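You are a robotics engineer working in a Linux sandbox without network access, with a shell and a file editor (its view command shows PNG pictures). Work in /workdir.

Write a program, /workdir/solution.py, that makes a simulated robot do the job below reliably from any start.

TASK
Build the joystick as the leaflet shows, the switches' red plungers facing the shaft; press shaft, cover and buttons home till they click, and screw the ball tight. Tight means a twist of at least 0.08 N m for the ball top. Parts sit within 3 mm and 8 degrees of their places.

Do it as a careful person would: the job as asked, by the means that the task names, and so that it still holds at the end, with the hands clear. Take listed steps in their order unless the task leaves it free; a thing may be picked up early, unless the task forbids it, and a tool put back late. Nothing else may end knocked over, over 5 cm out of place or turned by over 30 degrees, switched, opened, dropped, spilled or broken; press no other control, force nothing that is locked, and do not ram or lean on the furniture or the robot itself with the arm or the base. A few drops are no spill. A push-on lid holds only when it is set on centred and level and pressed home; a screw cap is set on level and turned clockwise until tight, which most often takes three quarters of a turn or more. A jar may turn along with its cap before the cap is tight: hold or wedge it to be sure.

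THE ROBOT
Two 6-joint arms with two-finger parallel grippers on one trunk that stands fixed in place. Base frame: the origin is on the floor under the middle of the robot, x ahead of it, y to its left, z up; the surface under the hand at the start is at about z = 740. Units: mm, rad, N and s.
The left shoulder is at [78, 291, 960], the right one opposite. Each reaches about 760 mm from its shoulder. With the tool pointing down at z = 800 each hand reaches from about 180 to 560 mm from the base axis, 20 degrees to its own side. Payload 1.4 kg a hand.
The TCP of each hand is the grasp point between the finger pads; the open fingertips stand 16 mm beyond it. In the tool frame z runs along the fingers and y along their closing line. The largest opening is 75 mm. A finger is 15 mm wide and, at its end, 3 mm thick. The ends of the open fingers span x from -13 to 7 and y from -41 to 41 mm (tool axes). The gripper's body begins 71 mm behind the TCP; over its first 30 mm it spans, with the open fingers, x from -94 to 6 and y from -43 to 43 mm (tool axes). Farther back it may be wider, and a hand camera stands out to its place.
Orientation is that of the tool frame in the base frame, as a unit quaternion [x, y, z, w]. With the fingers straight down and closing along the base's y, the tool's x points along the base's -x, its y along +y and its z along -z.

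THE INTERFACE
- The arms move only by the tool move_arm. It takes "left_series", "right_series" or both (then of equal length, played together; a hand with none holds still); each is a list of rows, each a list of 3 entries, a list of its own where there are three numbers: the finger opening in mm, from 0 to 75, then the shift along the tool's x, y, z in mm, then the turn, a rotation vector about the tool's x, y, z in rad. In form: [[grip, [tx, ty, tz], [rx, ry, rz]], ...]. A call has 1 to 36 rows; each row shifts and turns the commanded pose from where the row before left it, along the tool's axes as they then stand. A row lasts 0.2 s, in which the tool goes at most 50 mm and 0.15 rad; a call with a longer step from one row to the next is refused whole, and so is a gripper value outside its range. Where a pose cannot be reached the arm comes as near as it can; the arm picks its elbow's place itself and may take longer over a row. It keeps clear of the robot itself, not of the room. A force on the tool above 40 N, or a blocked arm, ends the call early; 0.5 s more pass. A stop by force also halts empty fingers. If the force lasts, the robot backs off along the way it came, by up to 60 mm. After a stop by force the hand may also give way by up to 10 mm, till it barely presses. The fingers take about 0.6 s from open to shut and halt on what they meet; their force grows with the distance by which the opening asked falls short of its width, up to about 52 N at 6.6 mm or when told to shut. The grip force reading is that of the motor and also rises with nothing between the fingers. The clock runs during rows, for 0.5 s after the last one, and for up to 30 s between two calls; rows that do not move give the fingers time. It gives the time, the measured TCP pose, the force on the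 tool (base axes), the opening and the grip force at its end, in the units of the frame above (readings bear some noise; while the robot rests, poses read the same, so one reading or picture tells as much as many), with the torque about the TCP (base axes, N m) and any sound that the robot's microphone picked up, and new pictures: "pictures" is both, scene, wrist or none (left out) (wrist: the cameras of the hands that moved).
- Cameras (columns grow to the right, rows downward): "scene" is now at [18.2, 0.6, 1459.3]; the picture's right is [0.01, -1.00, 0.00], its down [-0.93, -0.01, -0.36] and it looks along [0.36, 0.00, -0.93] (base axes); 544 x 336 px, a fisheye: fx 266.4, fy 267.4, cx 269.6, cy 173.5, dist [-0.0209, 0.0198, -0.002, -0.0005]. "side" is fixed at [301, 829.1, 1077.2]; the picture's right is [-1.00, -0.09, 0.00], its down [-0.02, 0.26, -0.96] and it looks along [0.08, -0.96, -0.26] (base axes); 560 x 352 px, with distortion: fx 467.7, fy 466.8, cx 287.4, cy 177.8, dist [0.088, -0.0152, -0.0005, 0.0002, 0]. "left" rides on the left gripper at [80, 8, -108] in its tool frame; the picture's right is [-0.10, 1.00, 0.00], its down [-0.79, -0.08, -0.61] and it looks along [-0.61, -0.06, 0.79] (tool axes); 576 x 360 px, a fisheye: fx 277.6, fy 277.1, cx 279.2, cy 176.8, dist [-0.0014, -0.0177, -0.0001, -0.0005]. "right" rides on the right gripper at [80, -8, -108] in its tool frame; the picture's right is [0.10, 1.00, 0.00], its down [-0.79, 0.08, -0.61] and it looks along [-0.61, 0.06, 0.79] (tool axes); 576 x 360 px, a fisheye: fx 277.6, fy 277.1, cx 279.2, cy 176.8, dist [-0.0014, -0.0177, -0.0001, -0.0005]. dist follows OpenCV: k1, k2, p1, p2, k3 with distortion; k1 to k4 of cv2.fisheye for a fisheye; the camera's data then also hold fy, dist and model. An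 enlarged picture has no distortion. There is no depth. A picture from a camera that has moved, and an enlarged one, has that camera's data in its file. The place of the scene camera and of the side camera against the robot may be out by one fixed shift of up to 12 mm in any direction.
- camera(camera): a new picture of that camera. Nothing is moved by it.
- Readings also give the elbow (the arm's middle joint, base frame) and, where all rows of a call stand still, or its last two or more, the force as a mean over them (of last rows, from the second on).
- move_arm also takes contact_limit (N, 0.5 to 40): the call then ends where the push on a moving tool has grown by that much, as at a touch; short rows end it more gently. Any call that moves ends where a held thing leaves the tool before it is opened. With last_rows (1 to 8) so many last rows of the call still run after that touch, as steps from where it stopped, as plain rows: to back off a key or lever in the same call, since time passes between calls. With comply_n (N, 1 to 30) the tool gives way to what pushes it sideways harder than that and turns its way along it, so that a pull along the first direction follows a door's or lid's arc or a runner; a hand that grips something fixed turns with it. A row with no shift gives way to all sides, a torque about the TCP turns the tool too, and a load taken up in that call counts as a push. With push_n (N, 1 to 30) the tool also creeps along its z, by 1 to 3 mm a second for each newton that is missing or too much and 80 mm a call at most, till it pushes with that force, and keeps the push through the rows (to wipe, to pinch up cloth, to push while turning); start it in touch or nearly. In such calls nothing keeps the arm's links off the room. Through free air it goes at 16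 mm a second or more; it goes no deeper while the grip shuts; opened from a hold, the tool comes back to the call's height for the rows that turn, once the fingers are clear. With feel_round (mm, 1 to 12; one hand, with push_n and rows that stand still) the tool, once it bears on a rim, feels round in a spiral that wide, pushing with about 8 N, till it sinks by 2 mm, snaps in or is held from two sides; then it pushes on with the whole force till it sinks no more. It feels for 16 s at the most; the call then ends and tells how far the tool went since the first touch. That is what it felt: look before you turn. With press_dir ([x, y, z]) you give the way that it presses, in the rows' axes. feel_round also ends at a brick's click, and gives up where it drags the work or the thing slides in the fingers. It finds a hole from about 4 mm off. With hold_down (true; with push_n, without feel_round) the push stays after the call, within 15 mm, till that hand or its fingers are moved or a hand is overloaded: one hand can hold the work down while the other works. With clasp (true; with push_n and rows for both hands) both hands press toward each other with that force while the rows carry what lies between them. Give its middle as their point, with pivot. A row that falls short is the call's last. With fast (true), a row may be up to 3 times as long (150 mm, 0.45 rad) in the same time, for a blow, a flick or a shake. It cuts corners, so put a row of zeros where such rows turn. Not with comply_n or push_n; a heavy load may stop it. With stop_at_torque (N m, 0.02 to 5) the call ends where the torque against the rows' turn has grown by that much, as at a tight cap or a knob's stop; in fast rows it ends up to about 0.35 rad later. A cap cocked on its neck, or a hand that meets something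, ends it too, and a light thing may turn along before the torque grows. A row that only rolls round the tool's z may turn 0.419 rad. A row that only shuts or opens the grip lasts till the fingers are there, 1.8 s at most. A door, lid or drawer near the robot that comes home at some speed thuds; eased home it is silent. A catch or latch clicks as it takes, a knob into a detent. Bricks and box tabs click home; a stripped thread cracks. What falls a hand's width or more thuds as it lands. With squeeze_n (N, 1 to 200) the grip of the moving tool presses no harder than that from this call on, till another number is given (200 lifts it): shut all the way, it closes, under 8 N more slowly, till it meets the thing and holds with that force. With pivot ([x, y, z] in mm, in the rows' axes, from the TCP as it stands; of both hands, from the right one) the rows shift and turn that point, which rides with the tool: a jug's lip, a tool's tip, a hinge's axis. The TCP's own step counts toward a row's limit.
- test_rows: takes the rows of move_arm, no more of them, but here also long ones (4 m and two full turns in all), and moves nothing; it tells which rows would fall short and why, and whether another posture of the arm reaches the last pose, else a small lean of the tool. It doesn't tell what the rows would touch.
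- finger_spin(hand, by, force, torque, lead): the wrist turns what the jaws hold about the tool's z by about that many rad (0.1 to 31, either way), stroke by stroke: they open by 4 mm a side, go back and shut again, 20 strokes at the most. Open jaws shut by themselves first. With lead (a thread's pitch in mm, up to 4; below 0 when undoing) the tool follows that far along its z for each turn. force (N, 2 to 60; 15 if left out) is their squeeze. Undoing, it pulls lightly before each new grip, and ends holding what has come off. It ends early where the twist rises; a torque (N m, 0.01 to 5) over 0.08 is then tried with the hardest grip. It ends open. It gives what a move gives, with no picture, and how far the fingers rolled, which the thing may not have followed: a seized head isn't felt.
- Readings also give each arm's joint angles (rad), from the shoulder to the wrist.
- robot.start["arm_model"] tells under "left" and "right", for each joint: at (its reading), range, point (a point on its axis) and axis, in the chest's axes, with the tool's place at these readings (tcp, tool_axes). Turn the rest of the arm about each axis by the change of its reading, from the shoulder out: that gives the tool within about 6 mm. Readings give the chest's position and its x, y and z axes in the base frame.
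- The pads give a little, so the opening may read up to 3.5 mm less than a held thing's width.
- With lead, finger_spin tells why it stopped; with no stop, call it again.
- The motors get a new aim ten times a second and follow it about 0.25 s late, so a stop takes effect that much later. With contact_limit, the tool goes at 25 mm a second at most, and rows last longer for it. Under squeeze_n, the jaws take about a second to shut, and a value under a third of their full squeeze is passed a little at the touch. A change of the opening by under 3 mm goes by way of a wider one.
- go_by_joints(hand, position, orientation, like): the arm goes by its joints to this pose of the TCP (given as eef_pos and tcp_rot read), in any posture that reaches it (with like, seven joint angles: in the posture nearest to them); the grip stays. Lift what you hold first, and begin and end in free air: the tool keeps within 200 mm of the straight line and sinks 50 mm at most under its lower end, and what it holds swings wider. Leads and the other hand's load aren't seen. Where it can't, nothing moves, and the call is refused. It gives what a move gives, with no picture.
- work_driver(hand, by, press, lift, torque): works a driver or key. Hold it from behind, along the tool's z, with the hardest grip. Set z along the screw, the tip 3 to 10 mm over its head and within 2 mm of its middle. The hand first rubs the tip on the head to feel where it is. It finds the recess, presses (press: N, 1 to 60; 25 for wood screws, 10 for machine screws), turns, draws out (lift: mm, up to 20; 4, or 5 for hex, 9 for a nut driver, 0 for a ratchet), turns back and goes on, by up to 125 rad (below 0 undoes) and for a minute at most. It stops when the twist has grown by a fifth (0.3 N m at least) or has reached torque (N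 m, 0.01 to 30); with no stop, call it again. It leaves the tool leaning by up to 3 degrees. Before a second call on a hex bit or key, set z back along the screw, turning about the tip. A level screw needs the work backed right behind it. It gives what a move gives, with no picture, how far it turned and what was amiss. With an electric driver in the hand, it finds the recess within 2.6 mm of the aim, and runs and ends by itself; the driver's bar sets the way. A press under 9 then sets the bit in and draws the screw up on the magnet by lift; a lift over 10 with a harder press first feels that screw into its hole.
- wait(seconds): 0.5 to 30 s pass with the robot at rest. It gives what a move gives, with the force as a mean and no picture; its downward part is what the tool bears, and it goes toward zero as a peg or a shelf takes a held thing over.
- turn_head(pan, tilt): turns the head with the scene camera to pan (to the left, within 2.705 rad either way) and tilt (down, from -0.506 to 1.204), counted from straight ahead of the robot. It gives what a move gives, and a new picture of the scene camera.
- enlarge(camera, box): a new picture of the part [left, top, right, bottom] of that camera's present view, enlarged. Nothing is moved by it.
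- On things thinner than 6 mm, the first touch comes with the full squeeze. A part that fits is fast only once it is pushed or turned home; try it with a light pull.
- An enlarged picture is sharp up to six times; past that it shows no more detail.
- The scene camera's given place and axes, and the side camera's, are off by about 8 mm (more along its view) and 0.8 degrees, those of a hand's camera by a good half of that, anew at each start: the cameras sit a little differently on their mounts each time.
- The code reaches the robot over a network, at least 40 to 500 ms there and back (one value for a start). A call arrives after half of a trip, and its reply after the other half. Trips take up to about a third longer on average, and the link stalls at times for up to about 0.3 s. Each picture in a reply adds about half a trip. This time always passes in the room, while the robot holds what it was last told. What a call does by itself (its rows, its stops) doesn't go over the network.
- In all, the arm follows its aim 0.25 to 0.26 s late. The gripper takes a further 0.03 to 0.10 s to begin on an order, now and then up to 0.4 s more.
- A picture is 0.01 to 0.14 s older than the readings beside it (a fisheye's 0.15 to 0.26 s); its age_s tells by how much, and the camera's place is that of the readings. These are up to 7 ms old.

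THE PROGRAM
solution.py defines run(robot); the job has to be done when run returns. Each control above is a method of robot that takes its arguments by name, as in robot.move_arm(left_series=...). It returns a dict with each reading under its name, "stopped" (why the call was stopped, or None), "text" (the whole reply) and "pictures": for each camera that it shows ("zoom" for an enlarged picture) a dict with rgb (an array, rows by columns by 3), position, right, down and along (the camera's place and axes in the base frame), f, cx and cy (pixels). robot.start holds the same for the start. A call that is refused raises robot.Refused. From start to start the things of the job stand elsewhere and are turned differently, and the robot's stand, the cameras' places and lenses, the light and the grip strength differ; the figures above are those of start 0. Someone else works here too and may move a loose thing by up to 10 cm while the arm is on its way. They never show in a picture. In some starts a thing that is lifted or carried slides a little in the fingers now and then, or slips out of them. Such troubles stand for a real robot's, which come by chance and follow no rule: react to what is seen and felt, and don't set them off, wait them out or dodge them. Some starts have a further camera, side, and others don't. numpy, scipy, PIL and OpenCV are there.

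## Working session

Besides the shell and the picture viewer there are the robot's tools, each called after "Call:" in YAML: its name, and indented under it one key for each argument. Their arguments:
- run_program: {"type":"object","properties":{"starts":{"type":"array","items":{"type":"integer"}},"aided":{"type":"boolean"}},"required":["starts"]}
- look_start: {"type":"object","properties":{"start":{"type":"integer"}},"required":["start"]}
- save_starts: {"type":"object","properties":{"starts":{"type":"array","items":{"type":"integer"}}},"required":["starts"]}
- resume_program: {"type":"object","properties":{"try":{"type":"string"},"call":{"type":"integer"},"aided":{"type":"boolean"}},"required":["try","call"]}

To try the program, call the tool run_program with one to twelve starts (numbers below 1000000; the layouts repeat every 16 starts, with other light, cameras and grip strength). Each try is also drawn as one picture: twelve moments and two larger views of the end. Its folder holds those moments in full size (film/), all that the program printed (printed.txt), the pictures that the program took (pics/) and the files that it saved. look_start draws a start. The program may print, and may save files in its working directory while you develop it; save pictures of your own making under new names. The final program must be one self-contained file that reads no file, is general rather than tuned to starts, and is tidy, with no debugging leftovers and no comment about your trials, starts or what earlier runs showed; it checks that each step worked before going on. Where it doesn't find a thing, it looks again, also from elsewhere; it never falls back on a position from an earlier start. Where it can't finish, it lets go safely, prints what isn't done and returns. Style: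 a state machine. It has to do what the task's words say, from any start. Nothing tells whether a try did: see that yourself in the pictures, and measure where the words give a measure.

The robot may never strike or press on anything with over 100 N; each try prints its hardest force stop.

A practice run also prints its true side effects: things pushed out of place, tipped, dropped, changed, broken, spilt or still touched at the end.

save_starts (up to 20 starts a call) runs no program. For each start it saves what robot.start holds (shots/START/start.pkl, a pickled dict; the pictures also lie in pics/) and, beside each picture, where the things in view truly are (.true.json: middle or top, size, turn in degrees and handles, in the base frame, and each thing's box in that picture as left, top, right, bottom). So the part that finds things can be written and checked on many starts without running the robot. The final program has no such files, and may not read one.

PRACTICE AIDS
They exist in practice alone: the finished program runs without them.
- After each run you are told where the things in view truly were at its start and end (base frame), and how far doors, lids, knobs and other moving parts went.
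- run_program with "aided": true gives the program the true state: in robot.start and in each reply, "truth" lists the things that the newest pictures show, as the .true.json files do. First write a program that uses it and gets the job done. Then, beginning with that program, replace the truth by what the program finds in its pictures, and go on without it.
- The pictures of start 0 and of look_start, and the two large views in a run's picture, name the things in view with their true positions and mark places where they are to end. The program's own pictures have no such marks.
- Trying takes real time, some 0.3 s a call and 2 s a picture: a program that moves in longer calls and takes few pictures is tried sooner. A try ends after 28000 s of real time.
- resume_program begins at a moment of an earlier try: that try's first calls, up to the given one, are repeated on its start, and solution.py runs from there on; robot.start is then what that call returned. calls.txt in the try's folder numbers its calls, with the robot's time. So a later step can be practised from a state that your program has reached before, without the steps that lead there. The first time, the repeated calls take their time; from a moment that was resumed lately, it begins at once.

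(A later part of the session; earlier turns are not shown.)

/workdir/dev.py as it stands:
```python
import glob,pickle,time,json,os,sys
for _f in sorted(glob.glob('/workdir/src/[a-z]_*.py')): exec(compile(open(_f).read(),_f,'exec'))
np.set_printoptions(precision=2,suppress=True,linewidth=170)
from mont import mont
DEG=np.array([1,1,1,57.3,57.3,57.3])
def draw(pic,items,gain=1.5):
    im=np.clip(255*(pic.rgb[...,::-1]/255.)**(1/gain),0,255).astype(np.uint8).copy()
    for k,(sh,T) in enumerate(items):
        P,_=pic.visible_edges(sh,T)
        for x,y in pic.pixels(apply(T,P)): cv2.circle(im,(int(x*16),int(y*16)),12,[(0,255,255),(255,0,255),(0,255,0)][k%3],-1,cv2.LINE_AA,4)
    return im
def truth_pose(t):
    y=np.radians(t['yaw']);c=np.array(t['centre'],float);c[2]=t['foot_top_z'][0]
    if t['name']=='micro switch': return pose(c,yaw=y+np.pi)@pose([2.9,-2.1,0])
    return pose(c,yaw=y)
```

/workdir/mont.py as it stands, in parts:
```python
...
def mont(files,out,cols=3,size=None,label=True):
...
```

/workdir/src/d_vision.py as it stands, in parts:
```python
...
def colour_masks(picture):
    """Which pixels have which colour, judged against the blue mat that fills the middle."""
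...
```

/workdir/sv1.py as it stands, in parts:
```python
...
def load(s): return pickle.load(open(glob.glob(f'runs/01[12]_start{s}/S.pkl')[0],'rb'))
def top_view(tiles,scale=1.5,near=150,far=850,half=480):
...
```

```bash
cd /workdir && cat src/a_geom.py src/b_kin.py
```

```text
import math
from dataclasses import dataclass, field
from functools import cached_property, lru_cache

import cv2
import numpy as np
from scipy.spatial import ConvexHull
from scipy.spatial.transform import Rotation

# ----------------------------------------------------------------------------
# Poses: 4 x 4 matrices, lengths in mm, angles in rad
# ----------------------------------------------------------------------------

UP = np.array([0.0, 0.0, 1.0])


def rot(vector):
    return cv2.Rodrigues(np.asarray(vector, float))[0]


def rotvec(matrix):
    return Rotation.from_matrix(matrix).as_rotvec()


def pose(position=(0, 0, 0), matrix=None, yaw=0.0):
    out = np.eye(4)
    out[:3, :3] = rot(UP * yaw) if matrix is None else matrix
    out[:3, 3] = position
    return out


def inverse(p):
    return np.linalg.inv(p)


def apply(p, points):
    return np.asarray(points, float) @ p[:3, :3].T + p[:3, 3]


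def shifted(p, by):
    out = np.array(p)
    out[..., :3, 3] += by
    return out


def nudged(p, step):
    """The pose shifted by step[:3] and turned about its own origin by step[3:]."""
    return pose(p[:3, 3] + step[:3], rot(step[3:]) @ p[:3, :3])


def difference(a, b):
    """The step that nudges pose b into pose a."""
    return np.r_[a[:3, 3] - b[:3, 3], rotvec(a[:3, :3] @ b[:3, :3].T)]


def heading(p):
    return math.atan2(p[1, 0] - p[0, 1], p[0, 0] + p[1, 1])


def lean(p):
    return math.acos(np.clip(p[2, 2], -1, 1))


def wrap(angle, period=2 * math.pi):
    return (angle + period / 2) % period - period / 2


def swing(a, b):
    """The least rotation that turns direction a into direction b."""
    axis = np.cross(a, b)
    size = np.linalg.norm(axis)
    return rot(axis * math.atan2(size, np.dot(a, b)) / max(size, 1e-12))


def norm(v):
    return float(np.linalg.norm(v))


# ----------------------------------------------------------------------------
# Shapes: the edges that a camera sees of a thing, and the solids that hide them
# ----------------------------------------------------------------------------


def circle(radius, centre=(0, 0), count=24):
    a = np.arange(count) * 2 * math.pi / count
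    return np.c_[np.cos(a), np.sin(a)] * radius + centre


def rectangle(width, depth, centre=(0, 0), corner=0.0):
    points = []
    for k, (sx, sy) in enumerate([(1, 1), (-1, 1), (-1, -1), (1, -1)]):
        for a in np.linspace(0, math.pi / 2, 5 if corner else 1) + k * math.pi / 2:
            points.append([sx * (width / 2 - corner) + corner * math.cos(a),
                           sy * (depth / 2 - corner) + corner * math.sin(a)])
    return np.array(points) + centre


def at_height(outline, z):
    return np.c_[outline, np.full(len(outline), float(z))]


def hull(points):
    """The planes (outward normal, offset) round these points."""
    return np.unique(ConvexHull(points).equations.round(5), axis=0)


def outside(points, solids):
    """How far each point is outside the nearest of the convex solids."""
    return np.min([(points @ planes[:, :3].T + planes[:, 3]).max(1) for planes in solids], 0)


def placed(solids, place):
    back = inverse(place)
    return [planes @ back for planes in solids]


def hidden(points, eye, solids, skin=0.25):
    """Which points have one of the convex solids between them and the eye."""
    out = np.zeros(len(points), bool)
    rays = eye - points
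    for planes in solids:
        depth = points @ planes[:, :3].T + planes[:, 3] + skin
        rate = rays @ planes[:, :3].T
        rate[np.abs(rate) < 1e-9] = 1e-9
        cross = -depth / rate
        enter = np.where(rate < 0, cross, 0).max(1)
        leave = np.where(rate > 0, cross, 1).min(1)
        out |= np.maximum(enter, 0) < np.minimum(leave, 1)
    return out


class Shape:
    def __init__(self, spacing):
        self.spacing = spacing
        self.points = np.zeros((0, 3))
        self.tangents = np.zeros((0, 3))
        self.cones = []
        self.balls = []
        self.solids = []

    def line(self, a, b):
        a, b = np.array(a, float), np.array(b, float)
        count = max(1, round(norm(b - a) / self.spacing))
        along = (np.arange(count)[:, None] + 0.5) / count
        self.points = np.r_[self.points, a + along * (b - a)]
        self.tangents = np.r_[self.tangents, np.tile((b - a) / norm(b - a), (count, 1))]

    def lines(self, corners):
        for a, b in zip(corners, corners[1:]):
            self.line(a, b)

    def loop(self, outline, z):
        self.lines(at_height(np.r_[outline, outline[:1]], z))

    def ring(self, radius, z, centre=(0, 0)):
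        unit = circle(1, count=max(10, round(2 * math.pi * radius / self.spacing)))
        self.points = np.r_[self.points, at_height(unit * radius + centre, z)]
        self.tangents = np.r_[self.tangents, at_height(unit[:, ::-1] * [-1, 1], 0)]

    def solid(self, outline, bottom, top):
        self.solids.append(hull(np.r_[at_height(outline, bottom), at_height(outline, top)]))

    def block(self, width, depth, bottom, top, centre=(0, 0), corner=0.0, foot=True):
        outline = rectangle(width, depth, centre, corner)
        self.solid(outline, bottom, top)
        self.loop(outline, top)
        if foot:
            self.loop(outline, bottom)
        for x, y in rectangle(width - 2 * corner, depth - 2 * corner, centre):
            self.cones.append((x, y, corner, bottom, corner, top))

    def cone(self, low, high, centre=(0, 0), rims=(True, True)):
        """A piece of a turned part from (radius, z) low to (radius, z) high."""
        self.cones.append((*centre, *low, *high))
        self.solids.append(hull(np.concatenate(
            [at_height(circle(r, centre, 20), z) for r, z in (low, high)])))
        for (r, z), drawn in zip((low, high), rims):
            if drawn:
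                self.ring(r, z, centre)

    def add(self, other, place, edges=True):
        self.solids += placed(other.solids, place)
        if edges:
            self.points = np.r_[self.points, apply(place, other.points)]
            self.tangents = np.r_[self.tangents, other.tangents @ place[:3, :3].T]
            for x, y, r0, z0, r1, z1 in other.cones:
                x, y, z = apply(place, [x, y, 0])
                self.cones.append((x, y, r0, z0 + z, r1, z1 + z))
            self.balls += [(apply(place, centre), radius) for centre, radius in other.balls]
        return self

    @cached_property
    def skin(self):
        """Points spread over the surface, for keeping clear of it."""
        rim = np.concatenate([self.edges(eye)[0] for eye in np.r_[np.eye(3), -np.eye(3)] * 1e3])
        step = float(np.clip(np.ptp(rim, axis=0).max() / 30, 3, 14))
        grid = np.mgrid[tuple(slice(a, b + step, step) for a, b in zip(rim.min(0), rim.max(0)))]
        grid = grid.reshape(3, -1).T
        points = [rim]
        for planes in self.solids:
            depths = grid @ planes[:, :3].T + planes[:, 3]
            depth, normals = depths.max(1), planes[depths.argmax(1), :3]
            near = np.abs(depth) <= step / 2
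            points.append(grid[near] - depth[near, None] * normals[near])
        points = np.concatenate(points)
        return points[np.unique((points / step).round(), axis=0, return_index=True)[1]]

    @cached_property
    def envelope(self):
        """A convex solid of few faces round the whole shape."""
        normals = np.r_[at_height(circle(1, count=12), 0), [UP, -UP]]
        return np.c_[normals, -(self.skin @ normals.T).max(0)]

    def edges(self, eye):
        """Points and directions of all edges and outlines for an eye there."""
        points, tangents = [self.points], [self.tangents]
        for x, y, r0, z0, r1, z1 in self.cones:
            reach = math.hypot(eye[0] - x, eye[1] - y)
            ratio = (r0 + (r1 - r0) * (eye[2] - z0) / (z1 - z0)) / max(reach, 1e-6)
            if abs(ratio) >= 1:
                continue
            count = max(1, round((z1 - z0) / self.spacing))
            along = (np.arange(count)[:, None] + 0.5) / count
            for side in (1, -1) if r0 + r1 else (1,):
                a = math.atan2(eye[1] - y, eye[0] - x) + side * math.acos(ratio)
                low = np.array([x + r0 * math.cos(a), y + r0 * math.sin(a), z0])
                run = np.array([x + r1 * math.cos(a), y + r1 * math.sin(a), z1]) - low
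                points.append(low + along * run)
                tangents.append(np.tile(run / norm(run), (count, 1)))
        for centre, radius in self.balls:
            away = norm(eye - centre)
            frame = swing(UP, (eye - centre) / away)
            unit = circle(1, count=round(2 * math.pi * radius / self.spacing))
            rim = radius * math.sqrt(max(1 - (radius / away) ** 2, 0))
            points.append(centre + at_height(unit * rim, radius ** 2 / away) @ frame.T)
            tangents.append(at_height(unit[:, ::-1] * [-1, 1], 0) @ frame.T)
        return np.concatenate(points), np.concatenate(tangents)
# ----------------------------------------------------------------------------
# Arm geometry. Joints: swivel, shoulder, elbow, wrist pitch, wrist side, roll
# ----------------------------------------------------------------------------

SIDES = {"left": 1, "right": -1}
UPPER_ARM, FOREARM, WRIST = 264.0, (245.0, 60.0), 74.0
WRIST_TO_TCP = np.array([44.0, 0.0, 166.3])
FLIP = np.diag([-1.0, 1.0, -1.0])
JOINT_LOW = np.array([-1.6, -1.0, 0.45, -1.535, -1.5, -2.059])
JOINT_HIGH = np.array([1.6, 2.05, 3.0, 1.535, 1.5, 2.059])
STIFFNESS = np.array([80.0, 80.0, 80.0, 10.0, 10.0, 10.0]) * 1000  # N mm per rad
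FRICTION = np.array([6, 14, 11, 8, 9, 7]) * 1e-3  # rad by which a joint trails its aim


def swivel_point(side):
    return np.array([60.0, 300.0 * side, 960.0])


def chain(side, q):
    """The tool's pose, and a point on each joint's axis with that axis."""
    swivel = rot(UP * q[0])
    across = swivel[:, 1]
    shoulder = swivel_point(side) + 20 * swivel[:, 0]
    elbow = shoulder + rot(across * q[1]) @ UP * UPPER_ARM
    fore = rot(across * (q[1] + q[2] - math.pi / 2)) @ swivel
    pitch = elbow + fore @ [FOREARM[0], 0, FOREARM[1]]
    link = rot(across * (q[1] + q[2] + q[3] - math.pi)) @ swivel
    wrist = pitch - link[:, 2] * WRIST
    hand = link @ rot([q[4], 0, 0])
    tool = hand @ rot(UP * q[5]) @ FLIP
    points = np.array([swivel_point(side), shoulder, elbow, pitch, wrist, wrist])
    axes = np.array([UP, across, across, across, link[:, 0], hand[:, 2]])
    return pose(wrist + tool @ WRIST_TO_TCP, tool), points, axes


def forward(side, q):
    return chain(side, q)[0]


def jacobian(side, q):
    tool, points, axes = chain(side, q)
    return np.r_[np.cross(axes, tool[:3, 3] - points).T, axes.T]


def joints_for(side, tool):
    """The elbow-up joint angles of tool poses; NaN for those that are too far away."""
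    wrist = tool[..., :3, 3] - tool[..., :3, :3] @ WRIST_TO_TCP - swivel_point(side)
    x, y, z = np.moveaxis(wrist, -1, 0)
    swivel = np.arctan2(y, x)
    m = np.moveaxis(tool[..., :3, :3] @ FLIP, (-2, -1), (0, 1))
    ahead = np.cos(swivel) * m[0] + np.sin(swivel) * m[1]
    across = np.cos(swivel) * m[1] - np.sin(swivel) * m[0]
    pitch = np.arctan2(ahead[2], m[2, 2])
    out = np.hypot(x, y) - 20 + WRIST * np.sin(pitch)
    up = z + WRIST * np.cos(pitch)
    fore = math.hypot(*FOREARM)
    cosine = (out ** 2 + up ** 2 - UPPER_ARM ** 2 - fore ** 2) / (2 * UPPER_ARM * fore)
    bend = np.arccos(np.where(np.abs(cosine) < 1, cosine, np.nan))
    shoulder = np.arctan2(out, up) - np.arctan2(fore * np.sin(bend), UPPER_ARM + fore * cosine)
    elbow = bend + math.atan2(FOREARM[1], FOREARM[0])
    return np.stack([swivel, shoulder, elbow, pitch + math.pi - shoulder - elbow,
                     -np.arcsin(np.clip(across[2], -1, 1)), np.arctan2(across[0], across[1])], -1)


def hand_down(position, yaw=0.0, tilt=0.0):
    """Fingers down, the camera looking along yaw; tilt leans the fingertips that way."""
    return pose(position, rot(UP * yaw) @ rot([0, -tilt, 0]) @ FLIP)


def read_joints(hand, reply):
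    """Joint angles from a reply, sharpened by the finer reading of the TCP's place."""
    side = SIDES[hand]
    a = reply[hand + "_joint angles"]
    q = np.array([-side * a[0], a[1], a[3], a[4], side * (a[5] - math.pi / 2), side * a[6]])
    lever = jacobian(side, q)[:3]
    miss = np.array(reply[hand + "_eef_pos"]) - forward(side, q)[:3, 3]
    return q + lever.T @ np.linalg.solve(lever @ lever.T + np.eye(3) * 150 ** 2, miss)


# ----------------------------------------------------------------------------
# The gripper, in the tool frame
# ----------------------------------------------------------------------------

TIP = 16.0
PAD = np.array([-0.5, 0.0, 10.3])
# Sections through a finger: z, its back edge's x, its inner and its outer face's y.
FINGER = [(TIP, -5.5, 0, 2.8), (-12, -31, 0.7, 7.6), (-37, -54, 2.1, 18), (-52, -98, 3, 26),
          (-71, -98, 3, 26)]


def box(xs, ys, zs):
    return hull(np.array([[x, y, z] for x in xs for y in ys for z in zs], float))


@lru_cache
def gripper_solids(gap):
    solids = [box((-98, 8), (-46, 46), (-57, -112)), box((-80, -8), (-36, 36), (-112, -280)),
              box((-10, 108), (-24, 24), (-100, -145))]
    for side in (1, -1):
        for pair in zip(FINGER, FINGER[1:]):
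            solids.append(hull([[x, side * (gap / 2 + y), z] for z, back, *faces in pair
                                for x in (back, 5.3) for y in faces]))
    return solids


def finger_outline(gap):
    """The edges of the fingers that the hand's own camera sees against the table."""
    shape = Shape(1.0)
    for side in (1, -1):
        for corners in ([(4.88, 3.18, 13), (5.0, 7.55, -12), (5.1, 14.96, -30)],
                        [(4.87, 0.6, 15.3), (4.87, 2.2, 15.3)], [(3, 0, 15.3), (-4.1, 0, 15.3)],
                        [(-6.1, 0, 15), (-16.8, -0.08, 3), (-34.9, 1.02, -17)]):
            shape.spacing = max(0.4, norm(np.subtract(corners[0], corners[1])) / 14)
            shape.lines([(x, side * (gap / 2 + y), z) for x, y, z in corners])
    return shape
```

```bash
cd /workdir && cat src/c_parts.py src/d_vision.py
```

```text
# ----------------------------------------------------------------------------
# The parts, each in a frame at the middle of its underside
# ----------------------------------------------------------------------------

TABLE = 740.0
AXIS = (0.0, 16.0)
BUTTON_HOLES = [(22.0, -44.0), (-22.0, -44.0)]
PLATE_TOP, PEDESTAL_TOP, PIN_TOP, SOCKET_TOP = 12.0, 23.0, 32.5, 23.5
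COVER_TOP, BOSS_TOP = 34.0, 49.0
SHAFT_IN_HOLDER = pose([-27, 0, 6])
SWITCH_SEATS = [pose([*AXIS, 0], yaw=k * math.pi / 2) @ pose([0, -25, PEDESTAL_TOP])
                for k in range(4)]


def base_shape():
    shape = Shape(2.0)
    shape.block(96, 132, 3.3, 10.3, corner=8)
    shape.solid(rectangle(94, 130, corner=7), 10.3, PLATE_TOP)
    shape.loop(rectangle(59.8, 27.8, (0, -44)), 12.9)
    for hole in BUTTON_HOLES:
        shape.ring(5.8, 13.7, hole)
    shape.block(22.6, 22.6, PLATE_TOP, SOCKET_TOP, AXIS, foot=False)
    shape.loop(rectangle(13.6, 13.6, AXIS), SOCKET_TOP)
    pedestal = Shape(1.5)
    pedestal.block(28.05, 16.05, PLATE_TOP - PEDESTAL_TOP, 0)
    for pin in [(10, 4), (-10, -4)]:
        pedestal.cone((1.48, 0), (1.48, 7.6), pin, rims=(False, False))
    for seat in SWITCH_SEATS:
        shape.add(pedestal, seat)
    return shape


def switch_shape():
    """The plunger points along y."""
    shape = Shape(1.0)
    shape.block(28, 16, 0, 10, corner=1.6)
    for hole in [(10, 4), (-10, -4)]:
        shape.ring(1.73, 10, hole)
    shape.loop(rectangle(6.1, 5.1, (0, 5.5)), 10)
    shape.block(5.7, 4.2, 2.2, 8, (0, 10.1))
    shape.spacing = 2.0
    for y in (3.2, -3.2):
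        shape.block(5.8, 0.8, 2, 8, (-16.9, y))
    shape.spacing = 1.0
    return shape


def shaft_shape():
    shape = Shape(1.5)
    shape.block(10, 10, 0, 10)
    shape.cone((4.9, 10), (4.9, 80), rims=(False, True))
    shape.cone((2.9, 81), (2.9, 89), rims=(False, False))
    return shape


def holder_shape():
    shape = Shape(2.0)
    shape.block(100, 44, 0, 4.6, corner=4)
    shape.block(23.1, 23.1, 4.6, 16.6, SHAFT_IN_HOLDER[:2, 3])
    shape.loop(rectangle(13, 13, SHAFT_IN_HOLDER[:2, 3]), 16.6)
    return shape


def ring_shape():
    shape = Shape(1.0)
    shape.cone((11.5, 0), (11.5, 12))
    shape.ring(6.5, 12)
    return shape


def cover_shape():
    shape = Shape(2.5)
    shape.block(96, 132, 0, COVER_TOP, corner=8)
    shape.spacing = 1.5
    shape.cone((21.9, COVER_TOP), (21.9, BOSS_TOP), AXIS)
    shape.ring(9.9, BOSS_TOP, AXIS)
    for hole in BUTTON_HOLES:
        shape.ring(12.2, COVER_TOP, hole)
    arrow = np.array([[-4.5, 28], [4.5, 28], [0, 36.3]])
    for k in range(4):
        shape.loop(arrow @ rot(UP * k * math.pi / 2)[:2, :2] + AXIS, COVER_TOP)
    return shape


def button_shape():
    shape = Shape(1.0)
    shape.cone((11.85, 0), (11.85, 17.5))
    shape.cone((14.5, 17.5), (14.5, 21), rims=(True, False))
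    shape.cone((10.9, 22), (10.9, 27.2), rims=(False, True))
    return shape


def sleeve_shape():
    shape = Shape(1.0)
    shape.cone((19, 0), (19, 2.6))
    shape.cone((8.5, 2.6), (8.5, 31.4))
    shape.ring(5.25, 31.4)
    return shape


def ball_shape():
    shape = Shape(1.0)
    shape.balls.append((np.array([0, 0, 16.0]), 17.0))
    shape.solids.append(hull(np.concatenate(
        [at_height(circle(16.6 * math.cos(a), count=12), 16 + 16.6 * math.sin(a))
         for a in np.linspace(-1.2, 1.3, 6)])))
    return shape


def leaflet_shape():
    shape = Shape(6.0)
    corners = np.array([[-210, 90, 265], [-210, -94, 3], [210, -94, 3], [210, 90, 265]], float)
    shape.lines(corners)
    shape.solids.append(hull(np.r_[corners, corners + [0, 6, -3]]))
    return shape


def feeder_shape():
    shape = Shape(4.0)
    shape.block(120, 104, 0, 74, corner=4)
    return shape


@dataclass
class Hold:
    """A way to hold a part: between which point, how wide, the camera facing which ways."""
    point: tuple
    width: float
    yaws: tuple = tuple(np.arange(24) * math.pi / 12)
    cost: float = 0.0


@dataclass(eq=False)
class Kind:
    name: str
    shape: Shape
    colour: str  # of the patch that gives it away in a view from above
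    patch: tuple  # that patch's radius and height, and how far off the middle it may lie
    period: float = 2 * math.pi  # it looks the same when turned by this; 0 for a round thing
    holds: tuple = ()
    margin: float = 3.0


ALONG_X, ALONG_Y = (0, math.pi), (math.pi / 2, -math.pi / 2)
LEAFLET = Kind("leaflet", leaflet_shape(), "light", (100, 80, 25), margin=14)
FEEDER = Kind("label feeder", feeder_shape(), "dark", (55, 50, 50), math.pi, margin=25)
HOLDER = Kind("holder", holder_shape(), "dark", (22, 4, 35))
BASE = Kind("base", base_shape(), "dark", (50, 10, 35), holds=(
    Hold((0, -9, 21), 28, ALONG_Y), Hold((0, 41, 21), 28, ALONG_Y, 0.6),
    Hold((25, 16, 21), 28, ALONG_X, 0.5), Hold((-25, 16, 21), 28, ALONG_X, 0.5)))
COVER = Kind("cover", cover_shape(), "light", (48, 34, 28), holds=(Hold((*AXIS, 43), 43.8),))
SWITCH = Kind("switch", switch_shape(), "red", (4, 9, 12), holds=(
    Hold((0, 2.1, 8), 20.2, ALONG_X), Hold((-2.9, 0, 8), 33.8, ALONG_Y, 0.5)))
SHAFT = Kind("shaft", shaft_shape(), "dark", (5, 5, 45), math.pi / 2, (Hold((0, 0, 66), 9.8),))
RING = Kind("ring", ring_shape(), "light", (11, 12, 8), 0, (Hold((0, 0, 8.5), 23),))
BUTTON = Kind("button", button_shape(), "green", (14, 20, 8), 0, (Hold((0, 0, 28), 21.8),))
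SLEEVE = Kind("sleeve", sleeve_shape(), "dark", (18, 5, 10), 0, (Hold((0, 0, 22), 17),))
BALL = Kind("ball", ball_shape(), "blue", (16, 16, 8), 0, (Hold((0, 0, 15), 34),))
KIT = [COVER, LEAFLET, BASE, FEEDER, HOLDER, BALL, *[BUTTON] * 2, *[SWITCH] * 4, RING, SLEEVE,
       SHAFT]
# ----------------------------------------------------------------------------
# Vision: fitting the edges of a shape to an enlarged picture
# ----------------------------------------------------------------------------


@dataclass
class Fit:
    pose: np.ndarray
    score: float = 0.0
    count: int = 0
    information: np.ndarray = field(default_factory=lambda: np.zeros((6, 6)))

    @property
    def merit(self):
        return self.score * self.count / (self.count + 15)


def camera_pose(data):
    u, _, vt = np.linalg.svd(np.c_[data["right"], data["down"], data["along"]])
    return pose(data["position"], u @ vt)


def sample(image, where):
    where = where.astype(np.float32)
    return cv2.remap(image, where[..., 0], where[..., 1], cv2.INTER_LINEAR,
                     borderMode=cv2.BORDER_REPLICATE)


class Picture:
    """An enlarged picture. All poses in here are in the camera's frame."""

    def __init__(self, data):
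        self.rgb = np.ascontiguousarray(data["rgb"])
        self.focal = data["f"]
        self.centre = np.array([data["cx"], data["cy"]])
        self.size = np.array(self.rgb.shape[1::-1])
        self.read = camera_pose(data)
        self.blockers = []
        self.tone = cv2.GaussianBlur(np.log(self.rgb.astype(np.float32) + 25), (0, 0), 0.9)
        grain = np.median(np.linalg.norm(self.tone[2:] - self.tone[:-2], axis=2))
        self.faint = max(0.025, 2.2 * float(grain))
        self.edge_maps = {}

    def pixels(self, points):
        return points[..., :2] / np.maximum(points[..., 2:], 1) * self.focal + self.centre

    def inside(self, pixels, border=3):
        return ((pixels > border) & (pixels < self.size - 1 - border)).all(-1)

    def visible_edges(self, shape, at, framed=True):
        """Edge points of the shape (in its frame) and their normals in the picture."""
        eye = inverse(at)[:3, 3]
        points, tangents = shape.edges(eye)
        keep = ~hidden(points, eye, shape.solids)
        seen = apply(at, points)
        keep &= ~hidden(seen, np.zeros(3), self.blockers, skin=0) & (seen[:, 2] > 30)
        if framed:
            keep &= self.inside(self.pixels(seen))
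        seen = seen[keep]
        run = self.pixels(seen + 0.1 * tangents[keep] @ at[:3, :3].T) - self.pixels(seen)
        run /= np.linalg.norm(run, axis=1, keepdims=True) + 1e-9
        return points[keep], run[:, ::-1] * [-1, 1]

    def nearest_edges(self, pixels, normals, reach):
        """Offset along each normal to the likeliest edge, and that edge's strength."""
        steps = np.arange(-math.ceil(reach) - 2, math.ceil(reach) + 3.0)
        across = pixels[:, None] + steps[:, None] * normals[:, None]
        along = normals[:, None, ::-1] * [1.5, -1.5]
        profile = sum(sample(self.tone, across + k * along) for k in (-1, 0, 1)) / 3
        slope = np.linalg.norm(profile[:, 2:] - profile[:, :-2], axis=2)
        before, here, after = slope[:, :-2], slope[:, 1:-1], slope[:, 2:]
        steps = steps[2:-2]
        merit = np.sqrt(np.minimum(here, 0.5)) * np.exp(-0.5 * (steps / (0.6 * reach)) ** 2)
        merit *= (here >= before) & (here > after)
        best = np.arange(len(pixels)), merit.argmax(1)
        a, b, c = before[best], here[best], after[best]
        offset = steps[best[1]] + np.clip(0.5 * (a - c) / (a - 2 * b + c - 1e-9), -0.5, 0.5)
        return offset, b * (merit[best] > 0)

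    def refine(self, shape, start, expected, spread, reaches=(8, 6, 4, 3, 2, 2)):
        """Least-squares pose, held to the expected one by its covariance `spread`."""
        fit = Fit(start)
        prior = np.linalg.inv(spread)
        for reach in reaches:
            points, normals = self.visible_edges(shape, fit.pose)
            if len(points) < 15:
                return Fit(start)
            seen = apply(fit.pose, points)
            offset, strength = self.nearest_edges(self.pixels(seen), normals, reach)
            pull = np.c_[normals, -(normals * seen[:, :2]).sum(1) / seen[:, 2]]
            pull *= self.focal / seen[:, 2:]
            slopes = np.c_[pull, np.cross(seen - fit.pose[:3, 3], pull)]
            weight = np.clip((strength / self.faint - 1) / 3, 0, 1)
            weight *= (2 / reach) ** 2 / (1 + (offset / (0.35 * reach)) ** 2) ** 2
            information = slopes.T @ (slopes * weight[:, None])
            step = np.linalg.solve(information + prior, slopes.T @ (weight * offset)
                                   + prior @ difference(expected, fit.pose))
            good = (np.abs(offset - slopes @ step) < 1.2) & (strength > 1.3 * self.faint)
            fit = Fit(nudged(fit.pose, step), float(good.mean()), len(points), information)
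        return fit

    @cached_property
    def edge_layers(self):
        """Edge strength in eight directions."""
        dx, dy = (cv2.Sobel(self.tone, cv2.CV_32F, *d) / 4 for d in ((1, 0), (0, 1)))
        xx, xy, yy = (np.einsum("ijk,ijk->ij", a, b) for a, b in ((dx, dx), (dx, dy), (dy, dy)))
        slopes = [np.sqrt(np.abs((xx + yy) / 2 + (xx - yy) / 2 * math.cos(a) + xy * math.sin(a)))
                  for a in np.arange(8) * math.pi / 4]
        return [(255 * np.sqrt(np.clip((slopes[k] - slopes[k - 4]) / (5 * self.faint) - 0.1, 0, 1)))
                .astype(np.uint8) for k in range(8)]

    def edge_map(self, blur):
        """The layers widened by `blur` pixels, with a neutral border for all beyond the frame."""
        if blur not in self.edge_maps:
            wide = (cv2.blur(cv2.dilate(layer, np.ones((blur, blur), np.uint8)), (blur, blur))
                    for layer in self.edge_layers)
            self.edge_maps[blur] = np.array([np.pad(layer, 1, constant_values=90) for layer in wide])
        return self.edge_maps[blur]

    def agreement(self, shape, start, grid, maps):
        """How well the shape's edges lie on the picture's, for each shift in the grid."""
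        points, normals = self.visible_edges(shape, start, framed=False)
        if len(points) < 15:
            return np.zeros(len(grid))
        every = np.linspace(0, len(points) - 1, min(len(points), 120)).astype(int)
        layer = np.round(np.arctan2(*normals[every].T[::-1]) * 8 / math.pi).astype(int) % 8
        seen = apply(start, points[every]).T.astype(np.float32)
        x, y, z = seen[:, None] + grid.T.astype(np.float32)[:, :, None]
        scale = float(self.focal) / np.maximum(z, 1)
        column, row = ((value * scale + float(centre + 1.5)).astype(np.int32).clip(0, int(size + 1))
                       for value, centre, size in zip((x, y), self.centre, self.size))
        return maps[layer, row, column].sum(1) / (len(every) + 10)

    def search(self, shape, expected, spread, up, period=2 * math.pi, tries=4):
        """The best fit within `spread` of the expected pose, sliding and turning about `up`."""
        level = swing(UP, up)
        basis = np.kron(np.eye(2), level)
        doubt = np.sqrt(np.diag(basis.T @ spread @ basis))
        distance, scale = norm(expected[:3, 3]), self.focal / expected[2, 3]
        radius = np.linalg.norm(shape.skin, axis=1).max()
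        shift = 2.5 * doubt[:2].max() + doubt[2]
        stride = max(2.5 / scale, shift / 12)
        maps = self.edge_map(2 * round(stride * scale / 2) + 1)
        grid = np.array([[x, y, 0] for x in ladder(shift, stride) for y in ladder(shift, stride)])
        grid = grid @ level.T
        found = []
        for turn in ladder(min(2.5 * doubt[5], period / 2), min(1.5 * stride / radius, 0.15)):
            for farther in ladder(2 * doubt[2] / distance, 1.5 * stride / radius):
                start = nudged(expected, np.r_[expected[:3, 3] * farther, up * turn])
                merit = self.agreement(shape, start, grid, maps)
                for _ in range(2):
                    best = merit.argmax()
                    found.append((merit[best], shifted(start, grid[best]), turn))
                    merit[np.linalg.norm(grid - grid[best], axis=1) < 2.5 * stride] = 0
        found.sort(key=lambda item: -item[0])
        fits = [self.refine(shape, start, nudged(expected, np.r_[0, 0, 0, up * turn]), spread)
                for _, start, turn in found[:tries]]
        return max(fits, key=lambda fit: fit.merit)


def ladder(limit, step):
    count = round(limit / step)
    return np.arange(-count, count + 1) * step


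def spread_of(frame, shift, turn):
    """A pose covariance from deviations along and about the axes of a frame."""
    basis = np.kron(np.eye(2), frame[:3, :3])
    return basis @ np.diag(np.r_[shift, turn].astype(float) ** 2) @ basis.T


def lens(focal, cx, cy):
    return np.array([[focal, 0, cx], [0, focal, cy], [0, 0, 1]])


def zoom_box(whole, direction, angle):
    """The box in a fisheye picture round a direction (camera axes), `angle` to each side."""
    off = math.hypot(*direction[:2]) + 1e-9
    middle = whole["f"] * direction[:2] / off * math.atan2(off, direction[2])
    half = int(np.clip(whole["f"] * angle, 48, 150))
    limit = np.array(whole["rgb"].shape[1::-1]) - 1 - half
    x, y = np.clip(middle + [whole["cx"], whole["cy"]], half, limit).astype(int).tolist()
    return [x - half, y - half, x + half, y + half]


def top_view(tiles, scale=1.4, xs=(150, 860), ys=(-450, 520)):
    """Enlarged scene pictures joined into one that looks straight down on the bench."""
    eye = np.array(tiles[0]["position"])
    data = {"position": eye, "right": [0, -1, 0], "down": [-1, 0, 0], "along": [0, 0, -1],
            "f": scale * (eye[2] - TABLE), "cx": scale * (ys[1] - eye[1]),
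            "cy": scale * (xs[1] - eye[0])}
    size = (round(scale * (ys[1] - ys[0])), round(scale * (xs[1] - xs[0])))
    rays = camera_pose(data)[:3, :3] @ inverse(lens(data["f"], data["cx"], data["cy"]))
    total, weights = np.zeros((*size[::-1], 3), np.float32), np.zeros(size[::-1], np.float32)
    for tile in tiles:
        warp = inverse(lens(tile["f"], tile["cx"], tile["cy"]) @ camera_pose(tile)[:3, :3].T @ rays)
        inner = np.pad(np.ones(np.subtract(tile["rgb"].shape[:2], 4), np.uint8), 2)
        weight = cv2.warpPerspective(cv2.distanceTransform(inner, cv2.DIST_L1, 3), warp, size) ** 2
        rgb = cv2.warpPerspective(tile["rgb"].astype(np.float32), warp, size)
        both = (weight > 1) & (weights > 1)
        if both.sum() > 500:
            rgb *= np.median((total[both] / weights[both, None] + 1) / (rgb[both] + 1), axis=0)
        total += rgb * weight[..., None]
        weights += weight
    data["rgb"] = total / (weights[..., None] + 1e-6)
    return Picture(data)


def colour_masks(picture):
    """Which pixels have which colour, judged against the blue mat that fills the middle."""
    tone = np.log(cv2.GaussianBlur(picture.rgb.astype(np.float32), (0, 0), 1.0) + 8)
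    rows, columns = tone.shape[:2]
    middle = tone[rows // 3:rows * 5 // 6:3, columns // 4:columns * 3 // 4:3]
    red, green, blue = np.moveaxis(tone - np.median(middle.reshape(-1, 3), 0), 2, 0)
    warm, leafy = red - blue, green - (red + blue) / 2
    return {"mat": (abs(warm) < 0.16) & (abs(leafy) < 0.1) & (abs(green) < 0.6),
            "light": (green > 0.05) & (warm > 0.2) & (warm < 1.1) & (abs(leafy) < 0.17),
            "dark": (green < -0.25) & (warm > 0.12) & (abs(leafy) < 0.2),
            "green": (leafy > 0.35) & (warm < 0.8),
            "blue": warm < -0.45,
            "red": (warm > 0.7) & (leafy < -0.1)}


def patches(mask, radius, allowed, count):
    """The pixels where the mask best makes a patch of this radius with little round it."""
    inner, outer = (cv2.blur(mask.astype(np.float32), (2 * round(radius * k) + 1,) * 2)
                    for k in (0.8, 1.6))
    response = (inner - 0.8 * (4 * outer - inner) / 3) * allowed
    for _ in range(count):
        y, x = np.unravel_index(response.argmax(), response.shape)
        if response[y, x] < 0.08:
            return
        yield np.array([x, y])
        cv2.circle(response, (int(x), int(y)), round(2 * radius + 8), 0, -1)


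def large_areas(mask, share):
    """The pixels of the mask's connected areas that have at least this share of the largest."""
    _, labels, stats, _ = cv2.connectedComponentsWithStats(mask.astype(np.uint8))
    areas = np.r_[0, stats[1:, cv2.CC_STAT_AREA]]
    return np.argwhere((areas >= max(1, share * areas.max()))[labels])[:, ::-1].astype(np.int32)
```

```bash
cd /workdir && cat src/e_world.py sv1.py sv2.py
```

```text
# ----------------------------------------------------------------------------
# The world: one Kalman filter over the things' poses and the errors of arms and cameras
# ----------------------------------------------------------------------------

GOOD_FIT = 0.55
MOUNT_DOUBT = [3.5, 3.5, 5, 0.007, 0.007, 0.007]
ARM_DOUBT = [0.012, 0.02, 0.02, 0.025, 0.025, 0.07, 0.015, 0.015]  # six offsets, two sags
SCENE_DOUBT = [9, 9, 9, 0.012, 0.012, 0.012]


class Thing:
    """A thing on the bench. One that sits in another has a seat in its host's frame."""

    def __init__(self, kind, block):
        self.kind, self.block = kind, block
        self.pose = self.host = self.seat = None
        self.riders = []

    @property
    def place(self):
        return self.pose if self.host is None else self.host.pose @ self.seat

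    @property
    def shape(self):
        if not self.riders:
            return self.kind.shape
        shape = Shape(self.kind.shape.spacing).add(self.kind.shape, pose())
        for rider in self.riders:
            shape.add(rider.kind.shape, rider.seat)
        shape.skin = np.concatenate(
            [self.kind.shape.skin] + [apply(r.seat, r.kind.shape.skin) for r in self.riders])
        return shape

    def sit(self, host, seat):
        self.lose()
        self.host, self.seat = host, seat
        host.riders.append(self)

    def lose(self):
        if self.host:
            self.host.riders.remove(self)
        self.pose = self.host = self.seat = None


@dataclass
class View:
    """A picture, with the joint readings and the camera's nominal pose on its carrier."""
    camera: str
    picture: Picture
    mount: np.ndarray
    joints: np.ndarray = None


class World:
    def __init__(self):
        doubts = {"left": MOUNT_DOUBT + ARM_DOUBT, "right": MOUNT_DOUBT + ARM_DOUBT,
                  "scene": SCENE_DOUBT, **{k: [1] * 6 for k in range(len(KIT))}}
        ends = np.cumsum([len(doubt) for doubt in doubts.values()])
        self.blocks = {key: slice(end - len(doubts[key]), end) for key, end in zip(doubts, ends)}
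        self.covariance = np.diag(np.concatenate(list(doubts.values())) ** 2)
        self.trims = {camera: np.zeros(len(doubts[camera])) for camera in [*SIDES, "scene"]}
        self.things = [Thing(kind, self.blocks[k]) for k, kind in enumerate(KIT)]
        self.bench = None

    def all(self, kind):
        return [thing for thing in self.things if thing.kind is kind]

    def the(self, kind):
        return self.all(kind)[0]

    def standing(self):
        return [thing for thing in self.things if thing.pose is not None]

    def joint_errors(self, hand, q, trim=None):
        """True minus read joint angles; shoulder and elbow sag with the arm's reach."""
        trim = self.trims[hand] if trim is None else trim
        fore = np.sin(q[..., 1] + q[..., 2])
        errors = np.zeros_like(q) + trim[6:12]
        errors[..., 1] += trim[12] * (np.sin(q[..., 1]) + fore - 1.2)
        errors[..., 2] += trim[13] * (fore - 0.7)
        return errors

    def camera(self, view, trim=None):
        trim = self.trims[view.camera] if trim is None else trim
        mount = nudged(view.mount, trim[:6])
        if view.joints is None:
            return mount
        errors = self.joint_errors(view.camera, view.joints, trim)
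        return forward(SIDES[view.camera], view.joints + errors) @ mount

    def put(self, thing, at, shift, turn):
        """Believe the thing to stand there, give or take so much sideways and in yaw."""
        thing.lose()
        thing.pose = at
        self.covariance[thing.block] = self.covariance[:, thing.block] = 0
        loose = 8 if thing.kind in (LEAFLET, FEEDER) else 1
        doubt = np.array([shift, shift, 0.4 * loose, 0.004 * loose, 0.004 * loose,
                          turn if thing.kind.period else 0.01])
        self.covariance[thing.block, thing.block] = np.diag(doubt ** 2)

    def doubt(self, thing, shift, turn):
        more = np.array([shift, shift, 0.1, 0.001, 0.001, turn if thing.kind.period else 0])
        self.covariance[thing.block, thing.block] += np.diag(more ** 2)

    def expect(self, view, thing):
        """The thing's pose in the camera (None: the tool's), its slopes and its covariance."""
        def seen(trim):
            if thing is None:
                return inverse(nudged(view.mount, trim[:6]))
            return inverse(self.camera(view, trim)) @ thing.pose

        trim = self.trims[view.camera]
        expected = seen(trim)
        slopes = np.zeros((6, len(self.covariance)))
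        slopes[:, self.blocks[view.camera]] = np.transpose(
            [difference(seen(trim + step), expected) / 1e-4 for step in np.eye(len(trim)) * 1e-4])
        wobble = np.array([0.15] * 3 + [0.002] * 3)
        if thing is not None:
            slopes[:, thing.block] = np.kron(np.eye(2), self.camera(view)[:3, :3].T)
            wobble = np.array([0.7] * 3 + [0.003] * 3) * (2 if view.joints is None else 1)
        return expected, slopes, slopes @ self.covariance @ slopes.T + np.diag(wobble ** 2)

    def find(self, view, thing):
        expected, _, spread = self.expect(view, thing)
        up = self.camera(view)[2, :3]
        period = thing.kind.period if lean(thing.pose) < 0.3 else 2 * math.pi
        return view.picture.search(thing.shape, expected, spread, up, period)

    def learn(self, view, thing, shape, fit):
        """Take a fit into the filter; returns the pose as this very picture has it."""
        if thing is not None:
            turn = heading(self.camera(view) @ fit.pose @ inverse(thing.pose))
            if abs(turn) > 0.15:
                thing.pose = nudged(thing.pose, np.r_[0, 0, 0, UP * turn])
        expected, slopes, spread = self.expect(view, thing)
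        fit = view.picture.refine(shape, fit.pose, expected, spread, (3, 2, 2))
        gain = self.covariance @ slopes.T
        step = gain @ np.linalg.solve(spread, difference(fit.pose, expected))
        weight = np.linalg.solve(np.eye(6) + fit.information @ spread, fit.information)
        self.covariance -= gain @ (weight + weight.T) / 2 @ gain.T
        for camera, trim in self.trims.items():
            trim += step[self.blocks[camera]]
        for other in self.standing():
            other.pose = nudged(other.pose, step[other.block])
        return self.camera(view) @ fit.pose

    def solids_near(self, thing, reach=170):
        return [planes for other in self.standing()
                if other is not thing and other.kind.holds + tuple(other.riders)
                and norm(other.pose[:3, 3] - thing.pose[:3, 3]) < reach
                for planes in placed(other.shape.solids, other.pose)]


class Survey:
    """Checks the known things in a view from above, and looks for the missing ones."""

    def __init__(self, world, picture):
        self.world, self.picture = world, picture
        self.view = View("scene", picture, picture.read)
        self.masks = colour_masks(picture)
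        self.rim = cv2.convexHull(large_areas(self.masks["mat"], 0.15))
        bench = cv2.fillConvexPoly(np.zeros(picture.size[::-1], np.uint8), self.rim, 1)
        self.allowed = cv2.dilate(bench, np.ones((61, 61), np.uint8))
        self.free = np.ones_like(bench)

    def run(self):
        world = self.world
        for thing in world.standing():
            fit = world.find(self.view, thing)
            if fit.score > GOOD_FIT:
                self.accept(thing, fit)
            else:
                thing.pose = None
        for thing in world.things:
            if thing.pose is None and thing.host is None:
                self.discover(thing)
        world.bench = self.on_level(self.rim[:, 0], 0)[:, :2].astype(np.float32)

    def on_level(self, pixels, height):
        """Where these pixels look at this height above the table."""
        camera = self.world.camera(self.view)
        flat = (np.atleast_2d(pixels) - self.picture.centre) / self.picture.focal
        rays = at_height(flat, 1) @ camera[:3, :3].T
        return camera[:3, 3] + rays * (TABLE + height - camera[2, 3]) / rays[:, 2:]

    def accept(self, thing, fit):
        self.world.learn(self.view, thing, thing.shape, fit)
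        pixels = self.picture.pixels(apply(fit.pose, thing.kind.shape.skin))
        outline = cv2.convexHull(pixels.astype(np.int32))
        cv2.polylines(cv2.fillConvexPoly(self.free, outline, 0), [outline], True, 0, 5)
        if thing.riders:
            self.picture.blockers += placed(thing.shape.solids, fit.pose)

    def leaflet_guess(self):
        """The largest light area stands on the edge that is nearest to the robot."""
        area = large_areas(self.masks["light"] * self.free * self.allowed, 1)[::7]
        points = self.on_level(area, 3)[:, :2]
        guesses = []
        for yaw in ladder(0.6, 0.01) if len(points) > 1000 else ():
            depth, side = (points @ rot(UP * yaw)[:2, :2]).T
            front = np.percentile(depth, 0.3)
            edge = side[abs(depth - front) < 6]
            at = pose(yaw=yaw) @ pose([front + 94, np.median(edge), TABLE], yaw=-math.pi / 2)
            guesses.append((len(edge), at))
        return [max(guesses, key=lambda guess: guess[0])[1]] if guesses else []

    def guesses(self, kind):
        if kind is LEAFLET:
            return self.leaflet_guess()
        radius, height, _ = kind.patch
        scale = self.picture.focal / (self.picture.read[2, 3] - TABLE - height)
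        return [pose([*self.on_level(pixel, height)[0, :2], TABLE], yaw=-math.pi / 2) for pixel
                in patches(self.masks[kind.colour] * self.free, radius * scale, self.allowed, 5)]

    def discover(self, thing):
        kind, camera = thing.kind, self.world.camera(self.view)
        turn = {LEAFLET: 0.015, FEEDER: 0.1}.get(kind, 3 if kind.period else 0.01)
        best, slack = Fit(None), kind.patch[2] / 2.5
        for guess in self.guesses(kind):
            expected = inverse(camera) @ guess
            spread = spread_of(expected, [slack, slack, 3], [0.012, 0.012, turn])
            fit = self.picture.search(thing.shape, expected, spread, camera[2, :3], kind.period)
            best = max(best, fit, key=lambda f: f.merit)
            if best.score > 0.8:
                break
        if best.score > (0.4 if kind in (LEAFLET, FEEDER, RING) else GOOD_FIT):
            at = camera @ best.pose
            self.world.put(thing, pose([*at[:2, 3], TABLE], yaw=heading(at)), 100, 1)
            self.accept(thing, best)
from dev import *
def load(s): return pickle.load(open(glob.glob(f'runs/01[12]_start{s}/S.pkl')[0],'rb'))
def top_view(tiles,scale=1.5,near=150,far=850,half=480):
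    eye=np.mean([t['position'] for t in tiles],0)
    y,x=np.meshgrid(half-np.arange(2*half*scale)/scale,far-np.arange((far-near)*scale)/scale)
    P=np.stack([x,y,np.full_like(x,TABLE)],-1);rgb=np.zeros(P.shape,np.uint8);best=np.zeros(x.shape)
    for t in tiles:
        c=apply(inverse(camera_pose(t)),P);px=c[...,:2]/c[...,2:]*t['f']+[t['cx'],t['cy']]
        depth=np.minimum(px,np.array(t['rgb'].shape[1::-1])-1-px).min(-1);m=depth>best
        rgb[m]=sample(np.ascontiguousarray(t['rgb']),px)[m];best=np.maximum(best,depth)
    return rgb
if __name__=='__main__':
    mont([top_view(load(s)['tiles'],0.7)[...,::-1] for s in range(16,32)],'pics/m2.png',4,480)
    d=load(16);print([ (t['f'],t['rgb'].shape) for t in d['tiles']]);print([t for t in d['truth'] if t['name'] in('leaflet','label feeder')])
import sv1
from dev import *
NAMES={'joystick base':BASE,'micro switch':SWITCH,'actuator ring':RING,'dust sleeve':SLEEVE,'joystick cover':COVER,'fire button':BUTTON,'ball top':BALL,'parts holder':HOLDER,'leaflet':LEAFLET,'label feeder':FEEDER}
ims=[]
for s in map(int,sys.argv[1:]):
    d=sv1.load(s);t0=time.time();p=top_view(d['tiles']);w=World();w.the(SHAFT).sit(w.the(HOLDER),SHAFT_IN_HOLDER)
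    sc={};old=w.learn
    def learn(view,thing,shape,fit): sc[thing]=fit.score;return old(view,thing,shape,fit)
    w.learn=learn;Survey(w,p).run();o=f'{s} {time.time()-t0:.0f}s'
    for t in w.things:
        if t.kind is SHAFT: continue
        if t.pose is None: o+=f' NO-{t.kind.name}';continue
        c=[truth_pose(x) for x in d['truth'] if NAMES.get(x['name']) is t.kind]
        o+=f' {t.kind.name[:3]} {sc[t]:.2f}'
        if c:
            T=min(c,key=lambda T:norm(T[:3,3]-t.pose[:3,3]));e=norm(T[:3,3]-t.pose[:3,3]);a=abs(wrap(heading(T)-heading(t.pose)))*57 if t.kind.period else 0
            if e>30 or a>6: o+=f'(!{e:.0f},{a:.0f})'
    print(o);v=View('scene',p,p.read);p.blockers=[]
    ims.append(draw(p,[(t.shape,inverse(w.camera(v))@t.pose) for t in w.standing()],1.2))
pickle.dump(ims,open(f'/tmp/ims{sys.argv[1]}.pkl','wb'))
```

```bash
cd /workdir && export OMP_NUM_THREADS=1 OPENBLAS_NUM_THREADS=1 && cat > sv3.py <<'E'
import sv1
from dev import *
ims=[]
for s in map(int,sys.argv[1:]):
    d=sv1.load(s);p=top_view(d['tiles']);m=colour_masks(p)
    im=np.clip(255*(p.rgb[...,::-1]/255.)**(1/1.3),0,255).astype(np.uint8)
    k=np.zeros_like(im);k[m['mat']]=(90,40,0);k[m['light']]=255;k[m['dark']]=(90,90,90);k[m['green']]=(0,255,0);k[m['red']]=(0,0,255);k[m['blue']]=(255,128,0)
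    ims+=[im,k]
mont(ims,'pics/m2.png',4,480)
E
python3 sv3.py 21 22 23 24 27 29; cat mont.py
```

```text
import sys,cv2,numpy as np,glob
def mont(files,out,cols=3,size=None,label=True):
    ims=[]
    for f in files:
        im=cv2.imread(f) if isinstance(f,str) else f
        if size: s=size/max(im.shape[:2]); im=cv2.resize(im,None,fx=s,fy=s,interpolation=cv2.INTER_AREA if s<1 else cv2.INTER_CUBIC)
        if label and isinstance(f,str): cv2.putText(im,'/'.join(f.split('/')[-3:])[-34:].replace('/pics',''),(3,14),0,0.45,(0,255,255),1)
        ims.append(im)
    H=max(i.shape[0] for i in ims);W=max(i.shape[1] for i in ims)
    rows=-(-len(ims)//cols);M=np.zeros((rows*H,cols*W,3),np.uint8)
    for k,i in enumerate(ims): M[k//cols*H:k//cols*H+i.shape[0],k%cols*W:k%cols*W+i.shape[1]]=i
    cv2.imwrite(out,M)
if __name__=='__main__':
    mont(sys.argv[4:],sys.argv[1],int(sys.argv[2]),int(sys.argv[3]) or None)
```

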